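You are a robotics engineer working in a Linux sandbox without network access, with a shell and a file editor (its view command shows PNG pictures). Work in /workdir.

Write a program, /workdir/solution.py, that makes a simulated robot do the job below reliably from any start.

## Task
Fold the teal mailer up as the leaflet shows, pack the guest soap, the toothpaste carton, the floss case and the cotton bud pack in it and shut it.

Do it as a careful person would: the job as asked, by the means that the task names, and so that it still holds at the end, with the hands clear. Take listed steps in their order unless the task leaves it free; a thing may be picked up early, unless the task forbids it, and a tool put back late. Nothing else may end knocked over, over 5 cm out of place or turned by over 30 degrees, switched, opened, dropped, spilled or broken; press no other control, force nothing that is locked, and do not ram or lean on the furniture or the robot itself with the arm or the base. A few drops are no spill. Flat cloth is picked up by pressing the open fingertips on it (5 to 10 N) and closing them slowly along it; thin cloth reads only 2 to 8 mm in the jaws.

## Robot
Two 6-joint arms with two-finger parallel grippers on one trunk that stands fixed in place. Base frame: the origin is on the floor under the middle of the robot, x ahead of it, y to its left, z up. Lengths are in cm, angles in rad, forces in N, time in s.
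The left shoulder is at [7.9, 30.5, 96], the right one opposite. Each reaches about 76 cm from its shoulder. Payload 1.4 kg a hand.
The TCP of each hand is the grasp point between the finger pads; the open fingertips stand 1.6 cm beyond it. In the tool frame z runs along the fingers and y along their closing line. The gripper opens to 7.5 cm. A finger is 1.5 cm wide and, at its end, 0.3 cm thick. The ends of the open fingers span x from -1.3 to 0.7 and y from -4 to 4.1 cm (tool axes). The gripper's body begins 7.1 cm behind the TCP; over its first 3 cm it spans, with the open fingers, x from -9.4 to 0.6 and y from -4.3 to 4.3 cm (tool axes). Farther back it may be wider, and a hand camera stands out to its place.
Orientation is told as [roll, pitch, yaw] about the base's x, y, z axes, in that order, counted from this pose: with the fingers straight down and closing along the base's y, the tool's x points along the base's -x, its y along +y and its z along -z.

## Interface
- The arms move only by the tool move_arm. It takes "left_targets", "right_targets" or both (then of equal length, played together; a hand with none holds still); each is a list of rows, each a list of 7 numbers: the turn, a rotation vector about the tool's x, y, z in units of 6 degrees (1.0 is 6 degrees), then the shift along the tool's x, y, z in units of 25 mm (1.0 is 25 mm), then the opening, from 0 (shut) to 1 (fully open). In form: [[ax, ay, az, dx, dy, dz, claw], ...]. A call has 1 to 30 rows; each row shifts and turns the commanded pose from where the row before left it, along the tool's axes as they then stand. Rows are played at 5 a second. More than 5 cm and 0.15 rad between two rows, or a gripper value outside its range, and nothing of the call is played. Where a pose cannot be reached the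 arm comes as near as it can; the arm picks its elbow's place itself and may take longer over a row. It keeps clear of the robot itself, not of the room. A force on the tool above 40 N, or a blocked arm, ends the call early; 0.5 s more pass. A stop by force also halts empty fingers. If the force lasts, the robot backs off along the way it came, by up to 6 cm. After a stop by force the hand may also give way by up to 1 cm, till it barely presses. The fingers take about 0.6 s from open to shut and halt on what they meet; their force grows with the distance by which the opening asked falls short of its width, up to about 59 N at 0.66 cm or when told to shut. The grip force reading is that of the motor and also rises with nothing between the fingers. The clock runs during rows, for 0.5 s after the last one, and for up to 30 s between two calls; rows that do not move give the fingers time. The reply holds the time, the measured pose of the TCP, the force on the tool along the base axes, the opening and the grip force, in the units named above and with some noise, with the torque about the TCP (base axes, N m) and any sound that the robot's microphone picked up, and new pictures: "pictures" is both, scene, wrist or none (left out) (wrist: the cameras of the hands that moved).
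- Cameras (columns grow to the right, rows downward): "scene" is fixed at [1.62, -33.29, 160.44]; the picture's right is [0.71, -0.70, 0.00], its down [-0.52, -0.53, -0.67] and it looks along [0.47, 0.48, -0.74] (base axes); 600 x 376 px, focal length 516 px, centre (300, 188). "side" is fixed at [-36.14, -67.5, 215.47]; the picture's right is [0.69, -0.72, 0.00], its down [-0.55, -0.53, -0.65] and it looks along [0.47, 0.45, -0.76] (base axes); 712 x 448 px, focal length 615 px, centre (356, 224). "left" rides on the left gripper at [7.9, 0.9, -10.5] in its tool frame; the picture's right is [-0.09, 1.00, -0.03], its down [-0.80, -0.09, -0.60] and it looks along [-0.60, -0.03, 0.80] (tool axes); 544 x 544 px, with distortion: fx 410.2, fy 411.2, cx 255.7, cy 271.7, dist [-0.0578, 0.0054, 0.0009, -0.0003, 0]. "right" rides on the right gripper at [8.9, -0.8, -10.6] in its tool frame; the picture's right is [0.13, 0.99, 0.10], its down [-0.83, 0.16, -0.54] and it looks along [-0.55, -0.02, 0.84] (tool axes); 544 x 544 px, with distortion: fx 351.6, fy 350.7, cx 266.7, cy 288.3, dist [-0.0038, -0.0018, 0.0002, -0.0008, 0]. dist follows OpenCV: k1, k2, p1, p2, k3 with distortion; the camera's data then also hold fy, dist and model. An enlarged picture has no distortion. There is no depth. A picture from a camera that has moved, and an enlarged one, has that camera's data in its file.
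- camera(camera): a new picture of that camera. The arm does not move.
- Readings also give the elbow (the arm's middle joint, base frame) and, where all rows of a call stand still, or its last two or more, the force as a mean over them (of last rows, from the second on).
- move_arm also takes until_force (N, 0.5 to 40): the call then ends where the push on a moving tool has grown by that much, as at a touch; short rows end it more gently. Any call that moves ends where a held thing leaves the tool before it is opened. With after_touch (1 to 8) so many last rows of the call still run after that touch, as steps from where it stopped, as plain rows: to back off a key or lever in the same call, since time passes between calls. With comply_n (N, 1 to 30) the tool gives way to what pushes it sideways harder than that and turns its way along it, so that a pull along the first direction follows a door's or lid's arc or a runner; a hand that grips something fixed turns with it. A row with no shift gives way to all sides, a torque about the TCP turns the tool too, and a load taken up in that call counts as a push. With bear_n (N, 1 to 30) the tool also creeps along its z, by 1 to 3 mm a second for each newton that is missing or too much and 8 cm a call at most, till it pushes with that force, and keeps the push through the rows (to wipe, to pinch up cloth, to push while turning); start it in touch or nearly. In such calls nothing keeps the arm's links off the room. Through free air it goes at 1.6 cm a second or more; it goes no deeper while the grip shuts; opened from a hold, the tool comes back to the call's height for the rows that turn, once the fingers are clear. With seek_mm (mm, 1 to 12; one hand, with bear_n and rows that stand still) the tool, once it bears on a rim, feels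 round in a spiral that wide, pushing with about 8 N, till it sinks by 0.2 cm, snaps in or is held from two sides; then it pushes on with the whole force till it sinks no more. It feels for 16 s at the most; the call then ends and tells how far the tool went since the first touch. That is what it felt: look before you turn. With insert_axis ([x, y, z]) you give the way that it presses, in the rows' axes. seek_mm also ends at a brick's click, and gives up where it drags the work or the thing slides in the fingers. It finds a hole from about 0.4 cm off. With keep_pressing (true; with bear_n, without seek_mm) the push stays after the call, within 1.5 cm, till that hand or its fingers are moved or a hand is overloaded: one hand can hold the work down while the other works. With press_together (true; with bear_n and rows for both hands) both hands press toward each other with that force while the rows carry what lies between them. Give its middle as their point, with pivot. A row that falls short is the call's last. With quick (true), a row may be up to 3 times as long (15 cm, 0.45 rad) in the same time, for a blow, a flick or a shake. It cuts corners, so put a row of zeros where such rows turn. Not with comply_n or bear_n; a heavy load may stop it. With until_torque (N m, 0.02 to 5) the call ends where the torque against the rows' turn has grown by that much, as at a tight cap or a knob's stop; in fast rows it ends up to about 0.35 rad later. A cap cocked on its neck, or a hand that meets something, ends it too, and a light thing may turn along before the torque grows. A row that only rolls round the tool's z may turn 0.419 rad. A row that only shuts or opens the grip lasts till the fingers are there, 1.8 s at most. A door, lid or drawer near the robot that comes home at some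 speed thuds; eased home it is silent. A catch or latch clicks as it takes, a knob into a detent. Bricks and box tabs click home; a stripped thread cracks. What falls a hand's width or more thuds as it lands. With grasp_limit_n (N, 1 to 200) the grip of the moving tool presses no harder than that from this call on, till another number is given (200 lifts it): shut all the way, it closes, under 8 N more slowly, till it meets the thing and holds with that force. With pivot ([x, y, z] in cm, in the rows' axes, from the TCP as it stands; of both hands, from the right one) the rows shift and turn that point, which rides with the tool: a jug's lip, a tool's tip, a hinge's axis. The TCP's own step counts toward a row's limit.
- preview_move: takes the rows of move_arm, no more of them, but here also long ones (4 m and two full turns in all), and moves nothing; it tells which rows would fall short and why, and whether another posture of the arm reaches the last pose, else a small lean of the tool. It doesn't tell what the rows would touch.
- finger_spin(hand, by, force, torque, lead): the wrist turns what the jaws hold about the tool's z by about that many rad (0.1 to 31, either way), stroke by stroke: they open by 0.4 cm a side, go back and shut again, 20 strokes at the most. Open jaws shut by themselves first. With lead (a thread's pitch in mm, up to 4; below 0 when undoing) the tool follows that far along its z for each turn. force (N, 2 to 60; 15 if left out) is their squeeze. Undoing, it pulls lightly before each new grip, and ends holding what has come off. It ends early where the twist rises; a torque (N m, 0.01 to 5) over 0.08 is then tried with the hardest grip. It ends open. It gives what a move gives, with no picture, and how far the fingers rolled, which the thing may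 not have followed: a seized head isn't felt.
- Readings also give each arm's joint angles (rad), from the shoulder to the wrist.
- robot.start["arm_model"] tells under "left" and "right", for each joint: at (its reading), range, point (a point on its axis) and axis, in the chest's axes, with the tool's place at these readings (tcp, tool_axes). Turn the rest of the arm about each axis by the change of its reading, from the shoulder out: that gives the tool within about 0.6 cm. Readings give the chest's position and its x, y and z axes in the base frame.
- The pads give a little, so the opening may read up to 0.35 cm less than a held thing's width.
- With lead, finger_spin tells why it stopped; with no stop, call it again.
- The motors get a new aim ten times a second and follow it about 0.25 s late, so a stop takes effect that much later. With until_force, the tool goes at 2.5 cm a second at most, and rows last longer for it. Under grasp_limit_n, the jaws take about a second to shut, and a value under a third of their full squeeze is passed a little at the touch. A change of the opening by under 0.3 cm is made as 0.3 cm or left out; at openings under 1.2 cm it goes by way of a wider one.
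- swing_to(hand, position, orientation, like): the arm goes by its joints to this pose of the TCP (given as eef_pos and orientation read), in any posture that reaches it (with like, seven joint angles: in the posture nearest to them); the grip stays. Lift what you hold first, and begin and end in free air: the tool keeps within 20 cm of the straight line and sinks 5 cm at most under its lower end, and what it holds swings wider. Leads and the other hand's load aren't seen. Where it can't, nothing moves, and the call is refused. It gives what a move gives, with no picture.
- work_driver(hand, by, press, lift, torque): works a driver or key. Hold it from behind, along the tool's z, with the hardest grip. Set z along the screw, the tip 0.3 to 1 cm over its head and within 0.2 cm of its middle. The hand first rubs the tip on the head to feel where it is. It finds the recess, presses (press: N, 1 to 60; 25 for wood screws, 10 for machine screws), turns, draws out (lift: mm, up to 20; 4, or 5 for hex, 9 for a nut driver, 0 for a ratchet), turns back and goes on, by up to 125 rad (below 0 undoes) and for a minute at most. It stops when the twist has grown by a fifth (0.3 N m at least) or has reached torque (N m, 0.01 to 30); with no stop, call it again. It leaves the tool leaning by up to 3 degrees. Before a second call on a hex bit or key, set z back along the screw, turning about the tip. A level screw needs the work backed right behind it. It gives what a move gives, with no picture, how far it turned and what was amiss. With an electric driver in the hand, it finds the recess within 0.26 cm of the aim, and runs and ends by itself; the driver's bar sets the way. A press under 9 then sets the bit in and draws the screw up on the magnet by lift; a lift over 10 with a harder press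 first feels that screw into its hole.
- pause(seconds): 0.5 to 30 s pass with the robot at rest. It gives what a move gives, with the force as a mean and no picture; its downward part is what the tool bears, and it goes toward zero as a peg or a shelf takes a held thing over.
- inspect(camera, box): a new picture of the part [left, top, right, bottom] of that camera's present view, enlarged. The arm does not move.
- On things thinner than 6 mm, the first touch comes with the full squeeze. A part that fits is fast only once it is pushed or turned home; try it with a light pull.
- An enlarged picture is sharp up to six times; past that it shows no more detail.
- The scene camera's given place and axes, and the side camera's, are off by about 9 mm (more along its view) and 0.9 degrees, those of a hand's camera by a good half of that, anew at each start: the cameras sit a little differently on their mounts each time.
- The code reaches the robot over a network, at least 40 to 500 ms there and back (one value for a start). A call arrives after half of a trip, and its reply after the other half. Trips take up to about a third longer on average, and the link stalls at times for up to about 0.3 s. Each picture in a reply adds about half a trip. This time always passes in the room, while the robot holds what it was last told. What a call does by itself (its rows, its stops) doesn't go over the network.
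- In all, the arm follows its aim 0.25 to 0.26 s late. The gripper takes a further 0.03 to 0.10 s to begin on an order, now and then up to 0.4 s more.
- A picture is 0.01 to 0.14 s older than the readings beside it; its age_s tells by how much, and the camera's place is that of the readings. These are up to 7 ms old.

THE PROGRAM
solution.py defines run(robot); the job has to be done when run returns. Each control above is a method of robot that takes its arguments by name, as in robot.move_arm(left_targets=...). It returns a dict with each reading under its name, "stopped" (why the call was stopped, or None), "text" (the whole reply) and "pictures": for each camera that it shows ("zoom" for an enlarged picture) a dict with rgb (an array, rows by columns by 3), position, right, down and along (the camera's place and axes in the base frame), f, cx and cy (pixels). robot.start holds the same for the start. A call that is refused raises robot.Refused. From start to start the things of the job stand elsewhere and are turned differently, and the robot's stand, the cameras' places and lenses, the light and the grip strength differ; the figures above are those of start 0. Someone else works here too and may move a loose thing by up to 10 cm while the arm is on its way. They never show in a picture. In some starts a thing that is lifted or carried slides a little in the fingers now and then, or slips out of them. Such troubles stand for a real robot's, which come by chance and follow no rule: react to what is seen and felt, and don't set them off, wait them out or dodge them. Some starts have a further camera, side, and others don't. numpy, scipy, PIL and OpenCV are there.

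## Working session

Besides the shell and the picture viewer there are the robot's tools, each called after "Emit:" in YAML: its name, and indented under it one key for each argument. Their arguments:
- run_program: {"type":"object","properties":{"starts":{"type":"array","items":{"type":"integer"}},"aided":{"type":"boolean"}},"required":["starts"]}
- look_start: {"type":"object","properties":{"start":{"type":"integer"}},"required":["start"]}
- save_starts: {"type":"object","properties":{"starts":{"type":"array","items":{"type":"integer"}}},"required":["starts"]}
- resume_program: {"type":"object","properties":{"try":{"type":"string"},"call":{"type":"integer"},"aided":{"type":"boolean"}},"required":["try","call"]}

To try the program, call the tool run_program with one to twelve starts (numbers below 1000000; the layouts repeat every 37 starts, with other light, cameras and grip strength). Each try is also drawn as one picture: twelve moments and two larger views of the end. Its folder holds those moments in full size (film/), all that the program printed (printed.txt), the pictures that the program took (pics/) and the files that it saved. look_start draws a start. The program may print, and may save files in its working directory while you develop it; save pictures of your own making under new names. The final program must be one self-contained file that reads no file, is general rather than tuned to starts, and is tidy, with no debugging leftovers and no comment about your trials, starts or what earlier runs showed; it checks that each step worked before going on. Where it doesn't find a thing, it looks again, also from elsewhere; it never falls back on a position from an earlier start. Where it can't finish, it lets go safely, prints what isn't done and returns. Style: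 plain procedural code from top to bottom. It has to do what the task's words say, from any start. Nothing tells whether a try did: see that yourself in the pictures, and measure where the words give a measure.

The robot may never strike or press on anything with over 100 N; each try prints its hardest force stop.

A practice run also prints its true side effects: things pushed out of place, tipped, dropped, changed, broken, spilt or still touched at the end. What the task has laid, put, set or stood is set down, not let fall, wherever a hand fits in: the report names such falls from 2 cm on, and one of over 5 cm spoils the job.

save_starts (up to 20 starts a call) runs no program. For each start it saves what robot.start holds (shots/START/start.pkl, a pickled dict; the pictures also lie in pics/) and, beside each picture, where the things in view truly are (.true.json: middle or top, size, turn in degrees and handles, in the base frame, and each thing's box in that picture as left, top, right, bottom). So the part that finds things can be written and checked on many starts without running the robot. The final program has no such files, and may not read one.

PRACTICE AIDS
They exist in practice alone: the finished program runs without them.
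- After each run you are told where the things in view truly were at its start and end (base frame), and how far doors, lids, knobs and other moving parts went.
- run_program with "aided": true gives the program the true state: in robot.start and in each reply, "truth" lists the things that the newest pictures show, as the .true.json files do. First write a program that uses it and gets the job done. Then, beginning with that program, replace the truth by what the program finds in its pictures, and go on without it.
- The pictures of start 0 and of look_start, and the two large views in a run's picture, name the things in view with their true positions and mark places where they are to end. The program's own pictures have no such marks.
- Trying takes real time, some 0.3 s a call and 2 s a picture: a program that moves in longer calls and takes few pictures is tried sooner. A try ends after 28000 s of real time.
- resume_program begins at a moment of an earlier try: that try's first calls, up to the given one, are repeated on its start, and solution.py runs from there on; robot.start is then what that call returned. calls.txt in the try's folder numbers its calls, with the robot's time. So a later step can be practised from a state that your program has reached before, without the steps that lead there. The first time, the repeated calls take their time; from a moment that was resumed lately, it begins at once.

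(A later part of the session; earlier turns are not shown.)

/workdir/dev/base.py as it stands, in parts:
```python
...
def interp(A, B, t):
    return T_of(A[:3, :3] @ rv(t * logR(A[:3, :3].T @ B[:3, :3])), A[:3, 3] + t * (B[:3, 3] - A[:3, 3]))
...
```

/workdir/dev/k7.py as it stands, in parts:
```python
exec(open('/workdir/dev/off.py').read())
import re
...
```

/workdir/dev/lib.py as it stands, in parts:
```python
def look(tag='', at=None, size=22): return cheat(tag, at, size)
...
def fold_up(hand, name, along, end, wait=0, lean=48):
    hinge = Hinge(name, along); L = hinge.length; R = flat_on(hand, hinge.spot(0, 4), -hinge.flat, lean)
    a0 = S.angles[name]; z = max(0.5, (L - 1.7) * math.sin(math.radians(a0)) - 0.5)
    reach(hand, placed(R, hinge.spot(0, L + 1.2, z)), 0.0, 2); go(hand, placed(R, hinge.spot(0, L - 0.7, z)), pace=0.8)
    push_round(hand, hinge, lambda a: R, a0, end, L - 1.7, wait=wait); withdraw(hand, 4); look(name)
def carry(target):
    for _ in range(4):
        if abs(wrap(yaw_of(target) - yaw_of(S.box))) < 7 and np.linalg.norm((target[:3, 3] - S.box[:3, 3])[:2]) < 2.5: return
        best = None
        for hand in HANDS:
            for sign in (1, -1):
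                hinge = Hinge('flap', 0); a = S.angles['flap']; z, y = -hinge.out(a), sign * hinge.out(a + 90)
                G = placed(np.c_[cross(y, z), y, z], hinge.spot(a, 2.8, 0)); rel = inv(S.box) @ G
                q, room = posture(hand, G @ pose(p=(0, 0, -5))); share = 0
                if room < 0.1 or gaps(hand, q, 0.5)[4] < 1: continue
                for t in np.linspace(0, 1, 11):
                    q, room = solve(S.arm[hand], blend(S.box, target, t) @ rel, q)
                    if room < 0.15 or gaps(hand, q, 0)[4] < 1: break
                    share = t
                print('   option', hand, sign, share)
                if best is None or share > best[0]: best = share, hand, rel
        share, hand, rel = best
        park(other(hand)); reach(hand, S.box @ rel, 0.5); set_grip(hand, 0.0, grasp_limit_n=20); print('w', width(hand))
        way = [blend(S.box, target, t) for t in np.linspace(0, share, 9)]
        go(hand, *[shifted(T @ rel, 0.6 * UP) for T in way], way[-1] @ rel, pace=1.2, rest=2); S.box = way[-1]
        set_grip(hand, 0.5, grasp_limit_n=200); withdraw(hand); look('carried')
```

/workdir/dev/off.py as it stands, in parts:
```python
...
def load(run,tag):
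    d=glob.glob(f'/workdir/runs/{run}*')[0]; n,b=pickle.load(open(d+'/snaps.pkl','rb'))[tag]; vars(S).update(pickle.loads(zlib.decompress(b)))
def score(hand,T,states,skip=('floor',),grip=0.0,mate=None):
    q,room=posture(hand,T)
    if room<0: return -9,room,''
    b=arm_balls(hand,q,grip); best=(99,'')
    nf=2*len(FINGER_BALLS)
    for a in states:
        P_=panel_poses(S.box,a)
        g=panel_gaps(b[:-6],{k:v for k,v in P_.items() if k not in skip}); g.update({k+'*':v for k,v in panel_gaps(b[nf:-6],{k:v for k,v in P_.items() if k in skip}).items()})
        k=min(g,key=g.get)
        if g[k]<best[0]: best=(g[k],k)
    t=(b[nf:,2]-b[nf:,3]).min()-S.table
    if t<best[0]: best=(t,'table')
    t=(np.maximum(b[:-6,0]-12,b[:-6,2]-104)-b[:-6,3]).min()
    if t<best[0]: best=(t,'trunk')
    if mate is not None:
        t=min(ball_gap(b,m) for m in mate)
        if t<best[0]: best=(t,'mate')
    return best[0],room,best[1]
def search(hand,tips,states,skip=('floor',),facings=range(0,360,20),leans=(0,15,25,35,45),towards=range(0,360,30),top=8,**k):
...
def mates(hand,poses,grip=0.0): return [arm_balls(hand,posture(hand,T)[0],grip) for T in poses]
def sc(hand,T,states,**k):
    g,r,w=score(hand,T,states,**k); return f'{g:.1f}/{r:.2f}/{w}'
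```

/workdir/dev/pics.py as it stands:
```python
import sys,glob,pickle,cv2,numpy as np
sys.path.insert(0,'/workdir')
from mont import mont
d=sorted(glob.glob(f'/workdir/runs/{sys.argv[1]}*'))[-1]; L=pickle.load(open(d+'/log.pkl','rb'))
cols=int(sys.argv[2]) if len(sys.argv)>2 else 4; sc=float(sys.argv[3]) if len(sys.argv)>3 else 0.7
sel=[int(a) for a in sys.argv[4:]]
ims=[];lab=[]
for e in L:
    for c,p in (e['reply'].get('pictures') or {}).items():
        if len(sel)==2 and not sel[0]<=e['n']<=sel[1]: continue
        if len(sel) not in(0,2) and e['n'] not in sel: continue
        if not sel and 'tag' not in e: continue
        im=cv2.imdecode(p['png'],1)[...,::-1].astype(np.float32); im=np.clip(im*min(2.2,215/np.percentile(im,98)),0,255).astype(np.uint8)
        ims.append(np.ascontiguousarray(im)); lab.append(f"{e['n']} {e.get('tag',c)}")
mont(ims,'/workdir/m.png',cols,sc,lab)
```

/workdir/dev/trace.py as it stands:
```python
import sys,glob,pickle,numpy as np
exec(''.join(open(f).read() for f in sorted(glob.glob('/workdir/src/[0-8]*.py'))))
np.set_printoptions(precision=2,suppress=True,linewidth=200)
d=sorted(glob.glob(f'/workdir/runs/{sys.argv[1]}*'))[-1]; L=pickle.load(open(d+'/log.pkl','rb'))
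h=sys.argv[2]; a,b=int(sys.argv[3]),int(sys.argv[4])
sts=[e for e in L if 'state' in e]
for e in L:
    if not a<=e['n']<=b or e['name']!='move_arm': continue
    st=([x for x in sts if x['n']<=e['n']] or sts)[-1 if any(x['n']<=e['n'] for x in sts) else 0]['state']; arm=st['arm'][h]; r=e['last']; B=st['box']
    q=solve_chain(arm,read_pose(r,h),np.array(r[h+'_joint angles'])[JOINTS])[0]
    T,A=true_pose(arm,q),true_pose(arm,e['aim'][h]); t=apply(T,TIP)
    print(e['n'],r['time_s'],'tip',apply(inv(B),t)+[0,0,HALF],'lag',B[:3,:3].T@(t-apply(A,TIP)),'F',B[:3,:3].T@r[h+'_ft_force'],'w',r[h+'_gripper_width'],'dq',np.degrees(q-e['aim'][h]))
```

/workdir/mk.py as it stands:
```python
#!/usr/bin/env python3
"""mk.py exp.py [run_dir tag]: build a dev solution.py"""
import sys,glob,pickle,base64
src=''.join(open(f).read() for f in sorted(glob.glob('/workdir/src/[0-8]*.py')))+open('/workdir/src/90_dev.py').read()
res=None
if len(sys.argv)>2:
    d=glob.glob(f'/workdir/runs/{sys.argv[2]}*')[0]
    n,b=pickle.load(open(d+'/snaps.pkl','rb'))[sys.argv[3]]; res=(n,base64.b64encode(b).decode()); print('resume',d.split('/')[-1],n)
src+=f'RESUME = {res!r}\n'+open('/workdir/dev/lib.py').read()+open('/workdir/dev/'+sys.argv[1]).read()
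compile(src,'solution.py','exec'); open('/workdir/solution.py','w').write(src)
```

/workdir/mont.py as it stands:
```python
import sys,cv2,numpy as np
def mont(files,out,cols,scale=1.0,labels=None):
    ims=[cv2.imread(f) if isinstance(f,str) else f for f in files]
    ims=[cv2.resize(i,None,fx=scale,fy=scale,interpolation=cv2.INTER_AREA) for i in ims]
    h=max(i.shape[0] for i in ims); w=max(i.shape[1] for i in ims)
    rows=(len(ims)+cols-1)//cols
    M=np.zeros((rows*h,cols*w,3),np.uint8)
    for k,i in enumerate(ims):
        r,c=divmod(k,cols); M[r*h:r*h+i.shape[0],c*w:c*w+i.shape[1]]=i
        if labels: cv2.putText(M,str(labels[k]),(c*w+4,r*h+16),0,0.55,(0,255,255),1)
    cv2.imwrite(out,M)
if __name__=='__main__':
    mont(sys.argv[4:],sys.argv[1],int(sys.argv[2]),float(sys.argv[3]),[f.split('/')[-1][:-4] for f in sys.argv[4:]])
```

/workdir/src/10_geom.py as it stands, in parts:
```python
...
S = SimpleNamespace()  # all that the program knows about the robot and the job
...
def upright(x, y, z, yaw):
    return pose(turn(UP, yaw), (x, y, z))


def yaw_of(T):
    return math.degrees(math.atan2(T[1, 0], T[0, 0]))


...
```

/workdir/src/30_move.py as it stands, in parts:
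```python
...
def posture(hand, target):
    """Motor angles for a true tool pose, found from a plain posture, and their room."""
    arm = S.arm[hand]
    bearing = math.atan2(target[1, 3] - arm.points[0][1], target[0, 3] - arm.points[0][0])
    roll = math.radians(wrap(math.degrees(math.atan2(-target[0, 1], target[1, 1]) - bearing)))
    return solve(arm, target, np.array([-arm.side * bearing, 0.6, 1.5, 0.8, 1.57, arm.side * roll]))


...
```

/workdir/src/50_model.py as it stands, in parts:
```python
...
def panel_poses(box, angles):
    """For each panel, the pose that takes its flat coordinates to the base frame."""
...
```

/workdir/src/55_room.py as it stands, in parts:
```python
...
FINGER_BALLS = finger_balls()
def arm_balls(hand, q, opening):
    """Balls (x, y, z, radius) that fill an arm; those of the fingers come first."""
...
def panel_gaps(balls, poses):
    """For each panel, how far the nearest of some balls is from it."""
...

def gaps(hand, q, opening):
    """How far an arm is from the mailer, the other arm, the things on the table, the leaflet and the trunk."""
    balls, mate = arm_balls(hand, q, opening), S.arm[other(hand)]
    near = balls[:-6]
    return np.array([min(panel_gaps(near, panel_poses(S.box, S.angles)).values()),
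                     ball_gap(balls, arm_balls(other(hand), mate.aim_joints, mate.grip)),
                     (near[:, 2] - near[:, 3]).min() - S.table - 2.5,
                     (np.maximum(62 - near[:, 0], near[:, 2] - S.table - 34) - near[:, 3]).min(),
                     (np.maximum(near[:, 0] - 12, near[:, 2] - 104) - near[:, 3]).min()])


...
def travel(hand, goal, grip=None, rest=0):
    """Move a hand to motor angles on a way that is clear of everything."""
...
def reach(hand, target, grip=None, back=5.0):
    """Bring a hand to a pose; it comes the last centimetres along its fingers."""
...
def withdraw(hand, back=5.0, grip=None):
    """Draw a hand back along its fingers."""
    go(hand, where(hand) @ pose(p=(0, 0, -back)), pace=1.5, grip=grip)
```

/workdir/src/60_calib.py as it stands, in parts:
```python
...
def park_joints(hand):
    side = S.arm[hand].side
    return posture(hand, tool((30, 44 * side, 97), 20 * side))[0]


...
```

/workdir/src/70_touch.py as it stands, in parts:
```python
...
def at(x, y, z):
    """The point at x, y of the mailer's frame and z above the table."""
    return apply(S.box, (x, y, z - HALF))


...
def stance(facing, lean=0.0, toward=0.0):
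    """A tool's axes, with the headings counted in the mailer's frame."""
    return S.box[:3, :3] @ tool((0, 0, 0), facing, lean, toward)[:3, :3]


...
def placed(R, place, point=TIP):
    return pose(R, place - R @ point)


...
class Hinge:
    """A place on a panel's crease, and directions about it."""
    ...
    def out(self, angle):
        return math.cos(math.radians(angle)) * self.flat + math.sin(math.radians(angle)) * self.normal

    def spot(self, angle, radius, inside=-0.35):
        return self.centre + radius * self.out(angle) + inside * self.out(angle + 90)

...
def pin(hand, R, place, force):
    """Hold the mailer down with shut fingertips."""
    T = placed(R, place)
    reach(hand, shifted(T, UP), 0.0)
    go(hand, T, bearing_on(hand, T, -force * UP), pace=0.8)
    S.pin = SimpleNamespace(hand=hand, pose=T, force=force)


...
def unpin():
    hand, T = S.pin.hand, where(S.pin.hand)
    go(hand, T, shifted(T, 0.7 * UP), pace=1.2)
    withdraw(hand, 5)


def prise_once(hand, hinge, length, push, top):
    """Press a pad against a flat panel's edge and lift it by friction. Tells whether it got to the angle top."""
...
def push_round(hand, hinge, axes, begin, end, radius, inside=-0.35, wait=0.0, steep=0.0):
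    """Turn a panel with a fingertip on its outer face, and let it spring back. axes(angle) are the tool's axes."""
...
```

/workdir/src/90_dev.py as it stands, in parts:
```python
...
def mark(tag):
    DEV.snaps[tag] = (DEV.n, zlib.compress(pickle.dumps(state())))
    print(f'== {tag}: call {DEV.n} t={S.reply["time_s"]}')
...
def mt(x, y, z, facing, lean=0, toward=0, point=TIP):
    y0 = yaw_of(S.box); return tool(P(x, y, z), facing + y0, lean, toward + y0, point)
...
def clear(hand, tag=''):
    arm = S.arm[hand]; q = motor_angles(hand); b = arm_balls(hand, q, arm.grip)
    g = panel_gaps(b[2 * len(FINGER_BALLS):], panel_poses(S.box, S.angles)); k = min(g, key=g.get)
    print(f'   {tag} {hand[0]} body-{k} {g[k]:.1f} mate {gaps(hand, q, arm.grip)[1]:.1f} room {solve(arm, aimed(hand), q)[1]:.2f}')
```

```bash
cd /workdir && python3 - <<'E'
import re
s=open('src/55_room.py').read()
s=s.replace('''def gaps(hand, q, opening):''','''def body_gap(balls):
    """How far some balls are from the plate that the arms stand on, and from the arms' feet."""
    x, y, z, radius = balls.T
    plate = np.array([x - 16.4, np.abs(y) - 43, z - 85.8])
    foot = np.sqrt((x - 6) ** 2 + (np.abs(y) - 30.5) ** 2 + np.maximum(z - 101, 0) ** 2) - 6.5
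    return (np.minimum(np.linalg.norm(np.maximum(plate, 0), axis=0) + np.minimum(plate.max(0), 0), foot) - radius).min()


def gaps(hand, q, opening):''')
s=s.replace("(np.maximum(near[:, 0] - 12, near[:, 2] - 104) - near[:, 3]).min()])","body_gap(near)])").replace("and the trunk.","and the robot's body.")
open('src/55_room.py','w').write(s)
s=open('dev/off.py').read()
s=s.replace("t=(np.maximum(b[:-6,0]-12,b[:-6,2]-104)-b[:-6,3]).min()","t=body_gap(b[:-6])")
open('dev/off.py','w').write(s)
E
cat > dev/k6.py <<'E'
exec(open('/workdir/dev/off.py').read()); load('028','C')
A=dict(S.angles)
for x0 in (42.3,46):
  S.box=upright(x0,0,S.box[2,3],-90); print('x0',x0); out=[]
  for t in (90,105,120,135,150):
    for l in (35,42):
      for df in range(-90,91,30):
        r=[score('right',mt(*tip,t+df,l,t),[dict(A,front=a)],skip=('floor','front')) for tip,a in (((4,-13.2,0.6),19),((4,-6.3,4.6),90),((4,-2.2,3.3),141))]
        if min(v[1] for v in r)>0.15: out.append((round(float(min(v[0] for v in r)),1),t,l,t+df,round(float(min(v[1] for v in r)),2),min(r)[2]))
  for o in sorted(out,reverse=True)[:7]: print(o)
E
python3 dev/k6.py
```

```text
x0 42.3
(4.0, 135, 35, 165, 0.51, 'trunk')
(3.9, 150, 35, 180, 0.48, 'right front ear')
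(3.4, 150, 42, 180, 0.37, 'table')
(3.3, 150, 35, 150, 0.52, 'trunk')
(3.2, 135, 42, 165, 0.4, 'trunk')
(2.5, 150, 42, 150, 0.41, 'table')
(2.1, 135, 35, 195, 0.47, 'trunk')
x0 46
(5.1, 105, 35, 165, 0.76, 'right front ear')
(4.8, 120, 35, 180, 0.64, 'right front ear')
(4.5, 135, 35, 195, 0.56, 'right front ear')
(4.5, 120, 35, 150, 0.66, 'trunk')
(4.2, 135, 35, 165, 0.6, 'right front ear')
(4.0, 135, 42, 195, 0.45, 'trunk')
(3.9, 150, 35, 210, 0.52, 'right front ear')
```

```bash
cd /workdir && cat > dev/k6.py <<'E'
exec(open('/workdir/dev/off.py').read()); load('027','back'); print(S.box[:3,3],yaw_of(S.box))
A=dict(S.angles)
M=mates('left',[mt(*tip,180,48,90) for tip in ((1,-13.2,0.6),(1,-6,4.4),(1,-2.4,3.2))])
search('right',[(x,y,0.45) for x in (4,7.5) for y in (0.7,)],[dict(A,front=t) for t in range(20,142,20)],facings=range(90,330,15),leans=(10,20,30,42,50),towards=range(120,271,15),top=8,mate=M)
E
time python3 dev/k6.py
```

```text
[41.44  6.53 73.55] -174.999999999825
(0.8, 0.92, 'flap', (7.5, 0.7, 0.45), 180, 10, 195)
(0.7, 1.16, 'front', (7.5, 0.7, 0.45), 195, 30, 195)
(0.7, 1.06, 'lid', (4, 0.7, 0.45), 195, 42, 195)
(0.7, 0.96, 'right wing', (7.5, 0.7, 0.45), 195, 42, 195)
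(0.7, 0.84, 'flap', (4, 0.7, 0.45), 180, 10, 195)
(0.6, 1.12, 'flap', (7.5, 0.7, 0.45), 180, 30, 195)
(0.6, 0.89, 'flap', (7.5, 0.7, 0.45), 165, 10, 180)
(0.6, 0.86, 'front', (7.5, 0.7, 0.45), 180, 10, 180)
real	0m7.113s
user	0m7.259s
sys	0m0.056s
```

```bash
cd /workdir && cat > dev/x16.py <<'E'
def main(robot):
    look('start'); travel('left', park_joints('left'))
    pin('right', stance(190, 35, 192), at(4.5, 0.6, 0.45), 23); clear('right')
    fold_up('left', 'front', 2, 141, wait=10); unpin(); look('front'); mark('front')
    travel('left', park_joints('left')); travel('right', park_joints('right'))
    carry(upright(42, 0, S.box[2, 3], -90))
    travel('left', park_joints('left')); travel('right', park_joints('right'))
    look('end'); mark('C')
E
sed -i 's/gaps(hand, q, 0.5)\[4\] < 1/gaps(hand, q, 0.5)[4] < 0.5/; s/gaps(hand, q, 0)\[4\] < 1/gaps(hand, q, 0)[4] < 0.5/' dev/lib.py; ./mk.py x16.py 027 back
```

```text
resume 027_start12 193
```

Emit:
resume_program:
  try: "027_start12"
  call: 193
  aided: true

```text
start 12: the program ran to its end; ended at 420 s after 40 calls; force stops 0; side effects: none; picture: runs/031_start12/film.png
truly, at the start (base frame, cm): teal mailer middle [43.4, -0.2, 73.6], turned -156.0 degrees; guest soap middle [31.8, -34.0, 74.5], turned 145.0 degrees; teal mailer inside top [43.6, -0.6, 73.8], turned -156.0 degrees; toothpaste carton middle [44.9, 27.2, 74.5], turned 177.0 degrees; floss case middle [40.2, -30.4, 74.3], turned -172.0 degrees; cotton bud pack middle [28.5, 38.1, 74.4], turned 172.0 degrees; teal mailer right front ear middle [28.3, 2.8, 73.6], turned to -0.0 degrees (shut 90.0, open 0.0); teal mailer front wall middle [39.8, 8.0, 73.6], turned to 0.0 degrees (shut 90.0, open 0.0); teal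 mailer right back ear middle [35.4, -13.3, 73.6], turned to 0.0 degrees (shut 90.0, open 0.0); teal mailer right wall top middle [28.0, -6.9, 73.6], turned to 0.0 degrees (shut 90.0, open 0.0); teal mailer right outer wall middle [31.1, -5.6, 73.6], turned to -0.0 degrees (shut 90.0, open 0.0); teal mailer right inner wall middle [25.0, -8.3, 73.6], turned to 0.0 degrees (shut 90.0, open 0.0); teal mailer right lid wing middle [40.1, -21.1, 73.6], turned to 0.0 degrees (shut 90.0, open 0.0); teal mailer back wall middle [47.0, -8.4, 73.6], turned to -0.0 degrees (shut 90.0, open 0.0); teal mailer left front ear middle [51.4, 13.0, 73.6], turned to -0.0 degrees (shut 90.0, open 0.0); teal mailer lid middle [50.5, -16.4, 73.6], turned to -0.0 degrees (shut 90.0, open 0.0)
truly, at the end (base frame, cm): teal mailer middle [41.3, 0.3, 73.6], turned -90.0 degrees; guest soap middle [31.8, -34.0, 74.5], turned 145.0 degrees; teal mailer inside top [41.7, 0.3, 73.8], turned -90.0 degrees; toothpaste carton middle [44.9, 27.2, 74.5], turned 177.0 degrees; floss case middle [40.2, -30.4, 74.3], turned -172.0 degrees; cotton bud pack middle [28.5, 38.1, 74.4], turned 172.0 degrees; teal mailer left inner wall middle [41.3, 20.4, 73.7], turned to -0.0 degrees (shut 90.0, open 0.0); teal mailer right inner wall middle [41.3, -19.8, 73.6], turned to -0.0 degrees (shut 90.0, open 0.0); teal mailer left front ear middle [34.9, 12.9, 76.5], turned to -1.1 degrees (shut 90.0, open 0.0); teal mailer left wall top middle [41.3, 17.1, 73.7], turned to -0.0 degrees (shut 90.0, open 0.0); teal mailer right front ear middle [34.9, -12.3, 76.5], turned to -1.1 degrees (shut 90.0, open 0.0); teal mailer right wall top middle [41.3, -16.5, 73.6], turned to -0.0 degrees (shut 90.0, open 0.0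); teal mailer left lid wing middle [49.8, 11.8, 85.3], turned to 0.1 degrees (shut 90.0, open 0.0); teal mailer left outer wall middle [41.3, 13.7, 73.6], turned to 0.4 degrees (shut 90.0, open 0.0); teal mailer right lid wing middle [49.8, -11.1, 85.3], turned to 0.1 degrees (shut 90.0, open 0.0); teal mailer right outer wall middle [41.3, -13.1, 73.6], turned to 0.0 degrees (shut 90.0, open 0.0)
truly, parts that move: teal mailer right front ear turns from 90 (shut) to 0 (open) degrees: -0 at the start, -5.7 to -0 on the way, -1.1 at the end; teal mailer front wall turns from 90 (shut) to 0 (open) degrees: 0 at the start, 0 to 137.5 on the way, 81.5 at the end; teal mailer right back ear turns from 90 (shut) to 0 (open) degrees: 0 at the start, -1.3 to 0 on the way, -1.2 at the end; teal mailer right wall top turns from 90 (shut) to 0 (open) degrees: 0 at the start, 0 to 0 on the way, -0 at the end; teal mailer right outer wall turns from 90 (shut) to 0 (open) degrees: -0 at the start, -0 to -0 on the way, 0 at the end; teal mailer right inner wall turns from 90 (shut) to 0 (open) degrees: 0 at the start, 0 to 0 on the way, -0 at the end; teal mailer right lid wing turns from 90 (shut) to 0 (open) degrees: 0 at the start, 0 to 0.1 on the way, 0.1 at the end; teal mailer back wall turns from 90 (shut) to 0 (open) degrees: -0 at the start, -0 to 78.7 on the way, 76.9 at the end
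[194] start ([40.5, 6.6, 73.6], -175.0, 0) {'front': 18.9, 'flap': 42.8, 'back': 78.5}
    r body-flap -0.2 mate 27.9 room 1.10
   short 5 [  4.4 131.8] [ 0.81 -4.49  5.8 ]
   short 3 [  4.4 133.9] [ 1.13 -5.42  6.5 ]
[205] over ([40.5, 6.6, 73.6], -175.0, 0) {'front': 137.5, 'back': 78.4, 'right front ear': -5.7, 'left front ear': -5.7}
[208] front ([40.5, 6.6, 73.6], -175.0, 0) {'front': 81.6, 'back': 78.4}
[211] front ([40.5, 6.5, 73.6], -174.0, 0) {'front': 81.6, 'back': 78.3}
== front: call 211 t=365.6
   option left 1 0.8
w 0.24
[222] carried ([41.3, 1.1, 73.6], -107.0, 0) {'flap': 43.2, 'back': 78.5, 'front': 81.5}
   option left 1 0.2
   option left -1 1.0
   option right 1 1.0
w 0.24
[230] carried ([41.3, 0.3, 73.6], -90.0, 0) {'flap': 42.3, 'back': 76.9, 'front': 81.5}
[233] end ([41.3, 0.3, 73.6], -90.0, 0) {}
== C: call 233 t=420.3
```

```bash
cd /workdir && cat runs/031*/printed.txt | cut -c1-220; python3 dev/pics.py 031 3 0.7
```

```text
[194] start ([40.5, 6.6, 73.6], -175.0, 0) {'front': 18.9, 'flap': 42.8, 'back': 78.5}
    r body-flap -0.2 mate 27.9 room 1.10
   short 5 [  4.4 131.8] [ 0.81 -4.49  5.8 ]
   short 3 [  4.4 133.9] [ 1.13 -5.42  6.5 ]
[205] over ([40.5, 6.6, 73.6], -175.0, 0) {'front': 137.5, 'back': 78.4, 'right front ear': -5.7, 'left front ear': -5.7}
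[208] front ([40.5, 6.6, 73.6], -175.0, 0) {'front': 81.6, 'back': 78.4}
[211] front ([40.5, 6.5, 73.6], -174.0, 0) {'front': 81.6, 'back': 78.3}
== front: call 211 t=365.6
   option left 1 0.8
w 0.24
[222] carried ([41.3, 1.1, 73.6], -107.0, 0) {'flap': 43.2, 'back': 78.5, 'front': 81.5}
   option left 1 0.2
   option left -1 1.0
   option right 1 1.0
w 0.24
[230] carried ([41.3, 0.3, 73.6], -90.0, 0) {'flap': 42.3, 'back': 76.9, 'front': 81.5}
[233] end ([41.3, 0.3, 73.6], -90.0, 0) {}
== C: call 233 t=420.3
```

View /workdir/m.png

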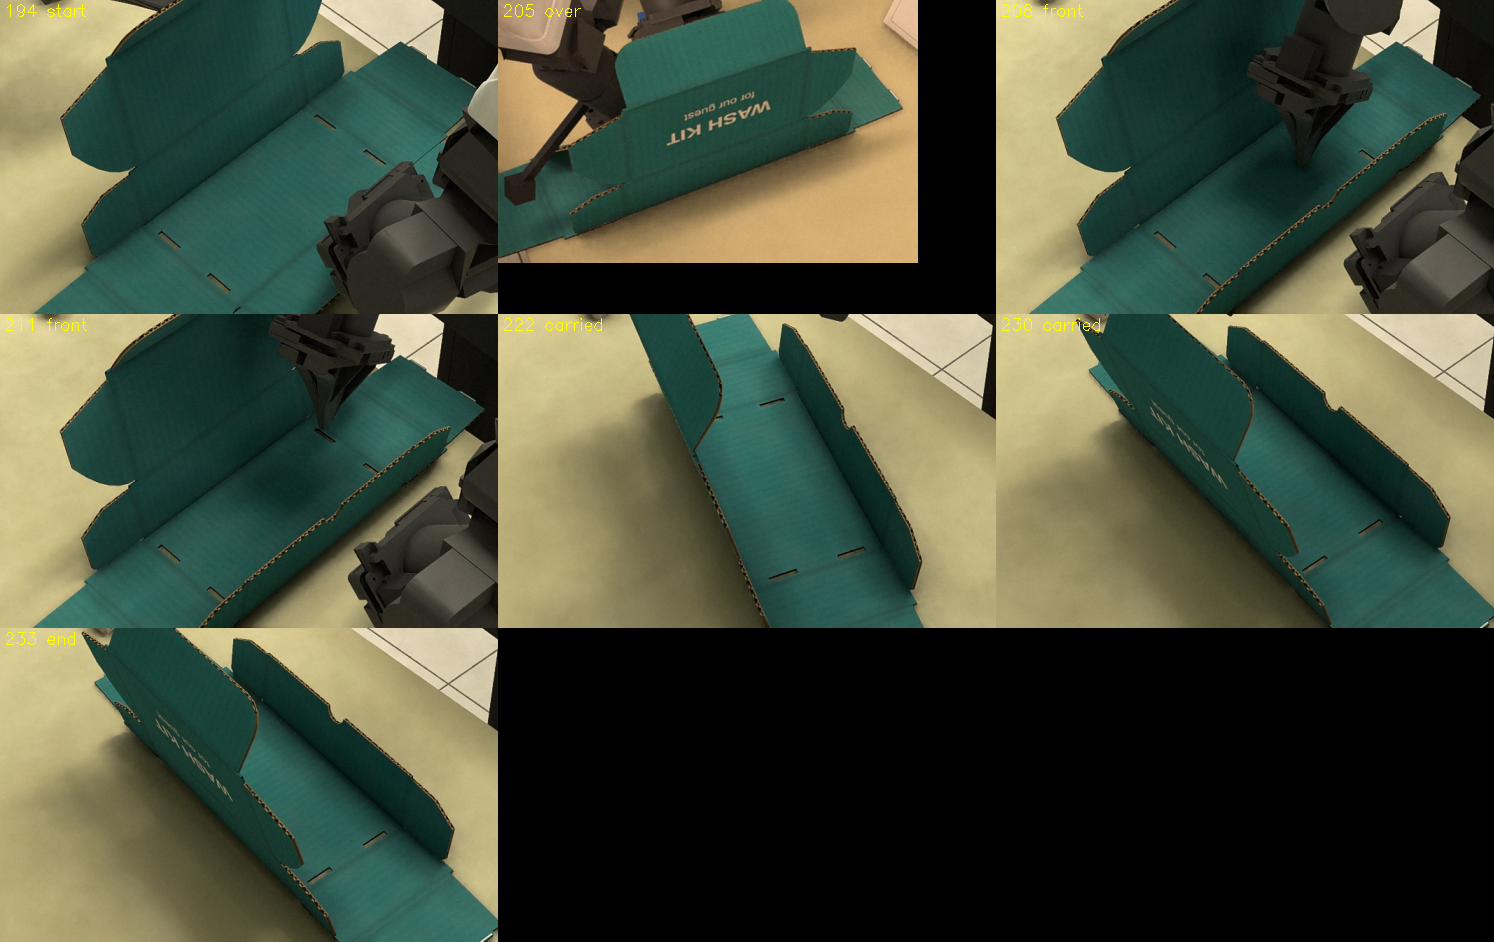

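```bash
cd /workdir && cat >> dev/off.py <<'E'
def sweep(hand,name,along,radius,axes,angles,A,mate=None,extra=lambda a:{}):
    out=[]
    for a in angles:
        S.angles=dict(A); S.angles[name]=a; S.angles.update(extra(a)); h=Hinge(name,along); T=placed(axes(a),h.spot(a,radius,-0.6))
        g,r,w=score(hand,T,[S.angles],skip=(name,),mate=mate); q=posture(hand,T)[0]
        own=panel_gaps(arm_balls(hand,q,0)[:2*len(FINGER_BALLS)],panel_poses(S.box,S.angles))[name]
        out.append(f'{a}:{g:.1f}{w.replace("right ","").replace("left ","L")}/{r:.1f}/{own:.1f}')
    print(' '.join(out))
E
cat > dev/k6.py <<'E'
exec(open('/workdir/dev/off.py').read()); load('031','C')
A=dict(S.angles); print({k:v for k,v in A.items() if abs(v)>2})
M=mates('left',[mt(-3,0,0.45,80,35,30)]); print(sc('left',mt(-3,0,0.45,80,35,30),[A]))
an=(-10,0,30,60,90,120,140,160)
print('front ear')
for f,l,t in ((90,0,90),(90,15,90),(110,20,150),(90,25,180)):
    print(f,l,t,end=' '); sweep('right','right front ear',-9.7,4.0,lambda a:stance(f,l,t),an,A,M)
print('back ear')
for f0,f1,l0,l1,t0,t1 in ((90,100,48,40,180,110),(90,120,45,35,180,120),(120,120,45,35,170,110),(90,150,45,35,180,110)):
    print(f0,f1,l0,l1,t0,t1,end=' '); ip=lambda a,u,v:np.interp(a,(0,160),(u,v))
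    sweep('right','right back ear',9.0,4.2,lambda a:stance(ip(a,f0,f1),ip(a,l0,l1),ip(a,t0,t1)),an,A,M)
E
python3 dev/k6.py
```

```text
{'flap': 42.3, 'front': 81.5, 'back': 76.9}
-0.6/1.14/flap
front ear
90 0 90 -10:0.9flap/0.9/-0.2 0:0.3flap/0.9/-0.1 30:-1.3flap/0.8/-0.2 60:-2.7flap/0.8/-0.3 90:-2.3flap/0.7/-0.1 120:-2.6flap/0.7/-0.1 140:-2.9flap/0.7/-0.1 160:-2.2flap/0.7/-0.1
90 15 90 -10:2.8front/0.9/-0.3 0:3.0front/0.9/-0.2 30:2.9front/1.0/-0.4 60:2.0flap/1.1/-0.3 90:1.4flap/1.1/-0.1 120:1.7flap/1.0/-0.3 140:2.1front/1.0/-0.4 160:1.1front/1.0/-0.3
110 20 150 -10:3.0front/0.8/-0.2 0:3.2front/0.8/-0.2 30:3.5front/0.9/-0.4 60:3.0flap/1.0/-0.2 90:1.2flap/1.1/-0.1 120:0.5flap/1.1/0.2 140:1.1flap/1.1/0.1 160:1.2front/1.1/-0.0
90 25 180 -10:3.4front/0.9/-0.1 0:3.5front/1.0/-0.1 30:3.4front/1.1/-0.4 60:2.3wing/1.0/-0.3 90:1.3wing/1.0/0.2 120:1.4flap/1.0/0.1 140:-0.1flap/1.0/0.0 160:-1.1flap/1.1/-0.0
back ear
90 100 48 40 180 110 -10:1.3wing/0.7/-0.3 0:1.3wing/0.7/-0.4 30:0.7wing/0.7/-0.1 60:0.8wing/0.9/0.1 90:0.8wing/0.8/0.2 120:1.5wing/0.8/-0.0 140:1.4wing/0.9/-0.1 160:0.7lid/1.0/-0.1
90 120 45 35 180 120 -10:1.1wing/0.7/-0.3 0:1.2wing/0.7/-0.4 30:0.5wing/0.8/-0.0 60:-0.5wing/0.9/0.1 90:-0.0wing/1.0/0.1 120:0.9wing/1.0/-0.1 140:0.8lid/1.0/-0.2 160:0.1lid/1.1/-0.2
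120 120 45 35 170 110 -10:1.0wing/0.8/-0.3 0:0.7wing/0.8/-0.3 30:-0.7wing/0.9/-0.2 60:-0.0wing/1.0/0.3 90:1.8wing/0.9/-0.0 120:2.1lid/0.9/-0.2 140:1.6lid/1.0/-0.2 160:0.5lid/1.1/-0.2
90 150 45 35 180 110 -10:1.1wing/0.7/-0.3 0:1.2wing/0.7/-0.4 30:0.2wing/0.8/-0.1 60:-0.0wing/1.0/0.2 90:1.6wing/0.9/-0.0 120:2.6front ear/0.9/-0.3 140:2.1front ear/1.0/-0.2 160:1.5back/1.1/-0.1
```

```bash
cd /workdir && cat >> dev/lib.py <<'E'
def side_stance(s, facing, lean, toward):
    return stance(90 + s * (facing - 90), lean, 90 + s * (toward - 90))
def ear(hand, s, which, end=160, wait=2):
    name = ('right ' if s > 0 else 'left ') + which + ' ear'; a0 = S.angles.get(name, 0)
    if which == 'back':
        hinge, r = Hinge(name, 9.0), 4.2
        axes = lambda a: side_stance(s, *[np.interp(a, (0, 160), v) for v in ((90, 140), (50, 40), (180, 105))])
    else:
        hinge, r = Hinge(name, -9.5), 4.0
        axes = lambda a: side_stance(s, 100, 22, 110)
    reach(hand, placed(axes(a0), hinge.spot(a0, r, -2.0)), 0.0, 4)
    push_round(hand, hinge, axes, a0 - 5, end, r, -0.55, wait=wait); withdraw(hand, 5); look(name, at=(s * 9, 0, 3), size=14)
E
cat > dev/x18.py <<'E'
def main(robot):
    look('start')
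    pin('left', side_stance(1, 80, 35, 55), at(-3, 0, 0.45), 14); clear('left')
    ear('right', 1, 'back'); ear('right', 1, 'front'); mark('ears')
E
./mk.py x18.py 031 C
```

```text
resume 031_start12 233
```

Emit:
resume_program:
  try: "031_start12"
  call: 233
  aided: true

```text
start 12: the program ran to its end; ended at 470 s after 23 calls; force stops 0; side effects: kit box is still touched; picture: runs/032_start12/film.png
truly, at the start (base frame, cm): teal mailer middle [43.4, -0.2, 73.6], turned -156.0 degrees; guest soap middle [31.8, -34.0, 74.5], turned 145.0 degrees; teal mailer inside top [43.6, -0.6, 73.8], turned -156.0 degrees; toothpaste carton middle [44.9, 27.2, 74.5], turned 177.0 degrees; floss case middle [40.2, -30.4, 74.3], turned -172.0 degrees; cotton bud pack middle [28.5, 38.1, 74.4], turned 172.0 degrees; teal mailer right front ear middle [28.3, 2.8, 73.6], turned to -0.0 degrees (shut 90.0, open 0.0); teal mailer front wall middle [39.8, 8.0, 73.6], turned to 0.0 degrees (shut 90.0, open 0.0); teal mailer right back ear middle [35.4, -13.3, 73.6], turned to 0.0 degrees (shut 90.0, open 0.0); teal mailer right wall top middle [28.0, -6.9, 73.6], turned to 0.0 degrees (shut 90.0, open 0.0); teal mailer right outer wall middle [31.1, -5.6, 73.6], turned to -0.0 degrees (shut 90.0, open 0.0); teal mailer right inner wall middle [25.0, -8.3, 73.6], turned to 0.0 degrees (shut 90.0, open 0.0); teal mailer right lid wing middle [40.1, -21.1, 73.6], turned to 0.0 degrees (shut 90.0, open 0.0); teal mailer back wall middle [47.0, -8.4, 73.6], turned to -0.0 degrees (shut 90.0, open 0.0); teal mailer left front ear middle [51.4, 13.0, 73.6], turned to -0.0 degrees (shut 90.0, open 0.0); teal mailer lid middle [50.5, -16.4, 73.6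], turned to -0.0 degrees (shut 90.0, open 0.0)
truly, at the end (base frame, cm): teal mailer middle [41.9, 0.3, 73.6], turned -85.0 degrees; guest soap middle [31.8, -34.0, 74.5], turned 145.0 degrees; teal mailer inside top [42.3, 0.4, 73.8], turned -85.0 degrees; toothpaste carton middle [44.9, 27.2, 74.5], turned 177.0 degrees; floss case middle [40.2, -30.4, 74.3], turned -172.0 degrees; cotton bud pack middle [28.5, 38.1, 74.4], turned 172.0 degrees; teal mailer right front ear middle [37.0, -12.8, 76.5], turned to 3.5 degrees (shut 90.0, open 0.0); teal mailer front wall middle [35.6, -0.3, 76.6], turned to 81.6 degrees (shut 90.0, open 0.0); teal mailer back wall middle [49.1, 1.0, 76.4], turned to 64.6 degrees (shut 90.0, open 0.0); teal mailer left outer wall middle [40.7, 13.7, 73.6], turned to 0.3 degrees (shut 90.0, open 0.0); teal mailer left front ear middle [34.4, 12.3, 76.5], turned to -1.1 degrees (shut 90.0, open 0.0); teal mailer left back ear middle [48.0, 13.5, 76.2], turned to -1.2 degrees (shut 90.0, open 0.0); teal mailer right outer wall middle [43.2, -13.0, 73.6], turned to 0.0 degrees (shut 90.0, open 0.0); teal mailer right wall top middle [43.5, -16.4, 73.6], turned to 1.1 degrees (shut 90.0, open 0.0); teal mailer left wall top middle [40.4, 17.0, 73.7], turned to -0.0 degrees (shut 90.0, open 0.0); teal mailer right back ear middle [47.6, -9.2, 77.4], turned to 89.0 degrees (shut 90.0, open 0.0)
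truly, parts that move: teal mailer right front ear turns from 90 (shut) to 0 (open) degrees: -0 at the start, -5.7 to 10 on the way, 3.5 at the end; teal mailer front wall turns from 90 (shut) to 0 (open) degrees: 0 at the start, 0 to 137.5 on the way, 81.6 at the end; teal mailer right back ear turns from 90 (shut) to 0 (open) degrees: 0 at the start, -1.3 to 156.6 on the way, 89 at the end; teal mailer right wall top turns from 90 (shut) to 0 (open) degrees: 0 at the start, 0 to 1.6 on the way, 1.1 at the end; teal mailer right outer wall turns from 90 (shut) to 0 (open) degrees: -0 at the start, -1.7 to -0 on the way, 0 at the end; teal mailer right inner wall turns from 90 (shut) to 0 (open) degrees: 0 at the start, 0 to 0 on the way, -0 at the end; teal mailer right lid wing turns from 90 (shut) to 0 (open) degrees: 0 at the start, 0 to 0.1 on the way, 0.1 at the end; teal mailer back wall turns from 90 (shut) to 0 (open) degrees: -0 at the start, -0 to 78.7 on the way, 64.6 at the end
[234] start ([41.3, 0.3, 73.6], -90.0, 0) {}
    l body-front 2.5 mate 40.4 room 0.98
   short -4 [  4.4 156.6] [ 1.4 -0.8  0.6]
[243] over ([41.3, 0.3, 73.6], -90.0, 0) {'right back ear': 156.6, 'front': 81.5, 'back': 64.5}
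[246] right back ear ([41.3, 0.3, 73.6], -90.0, 0) {'front': 81.5, 'right back ear': 89.1, 'back': 64.5}
   short 65 [ 0.5 87. ] [ 6.5 -0.4  3.7]
   short -35 [  2.9 186.7] [ 0.8 -0.   0.7]
[253] over ([41.4, 0.4, 73.6], -90.0, 0) {'right front ear': 2.6, 'front': 99.1, 'back': 64.5, 'right back ear': 89.0}
[256] right front ear ([41.9, 0.3, 73.6], -85.0, 0) {'right front ear': 3.5, 'front': 81.6, 'back': 64.6, 'right back ear': 89.0}
== ears: call 256 t=469.7
```

```bash
cd /workdir && python3 dev/pics.py 032 3 0.6
```

```text
(no output)
```

View /workdir/m.png

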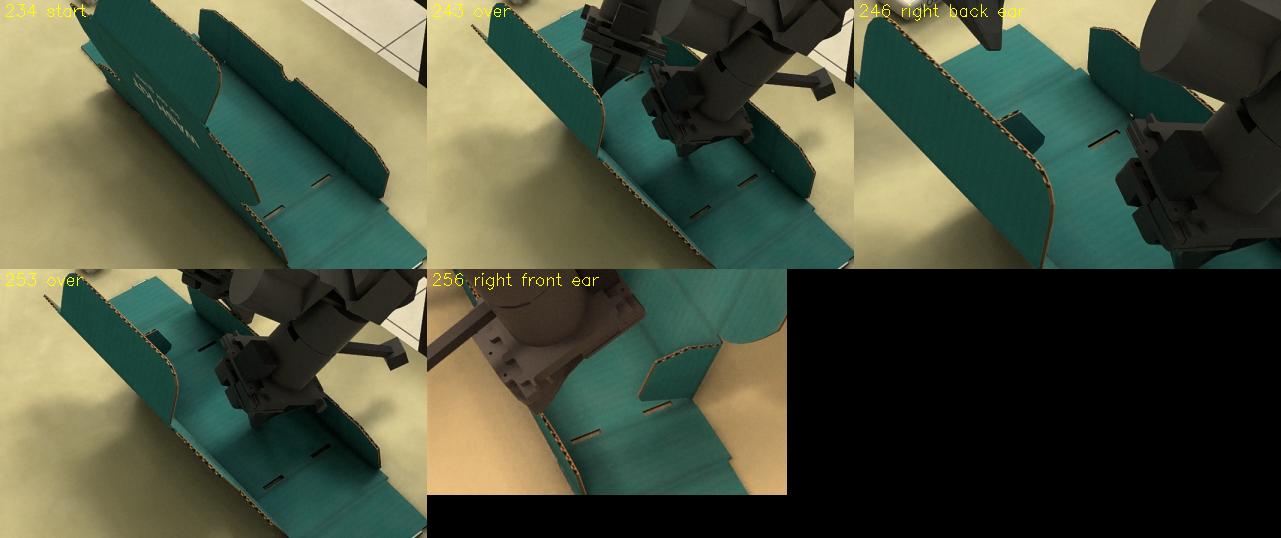

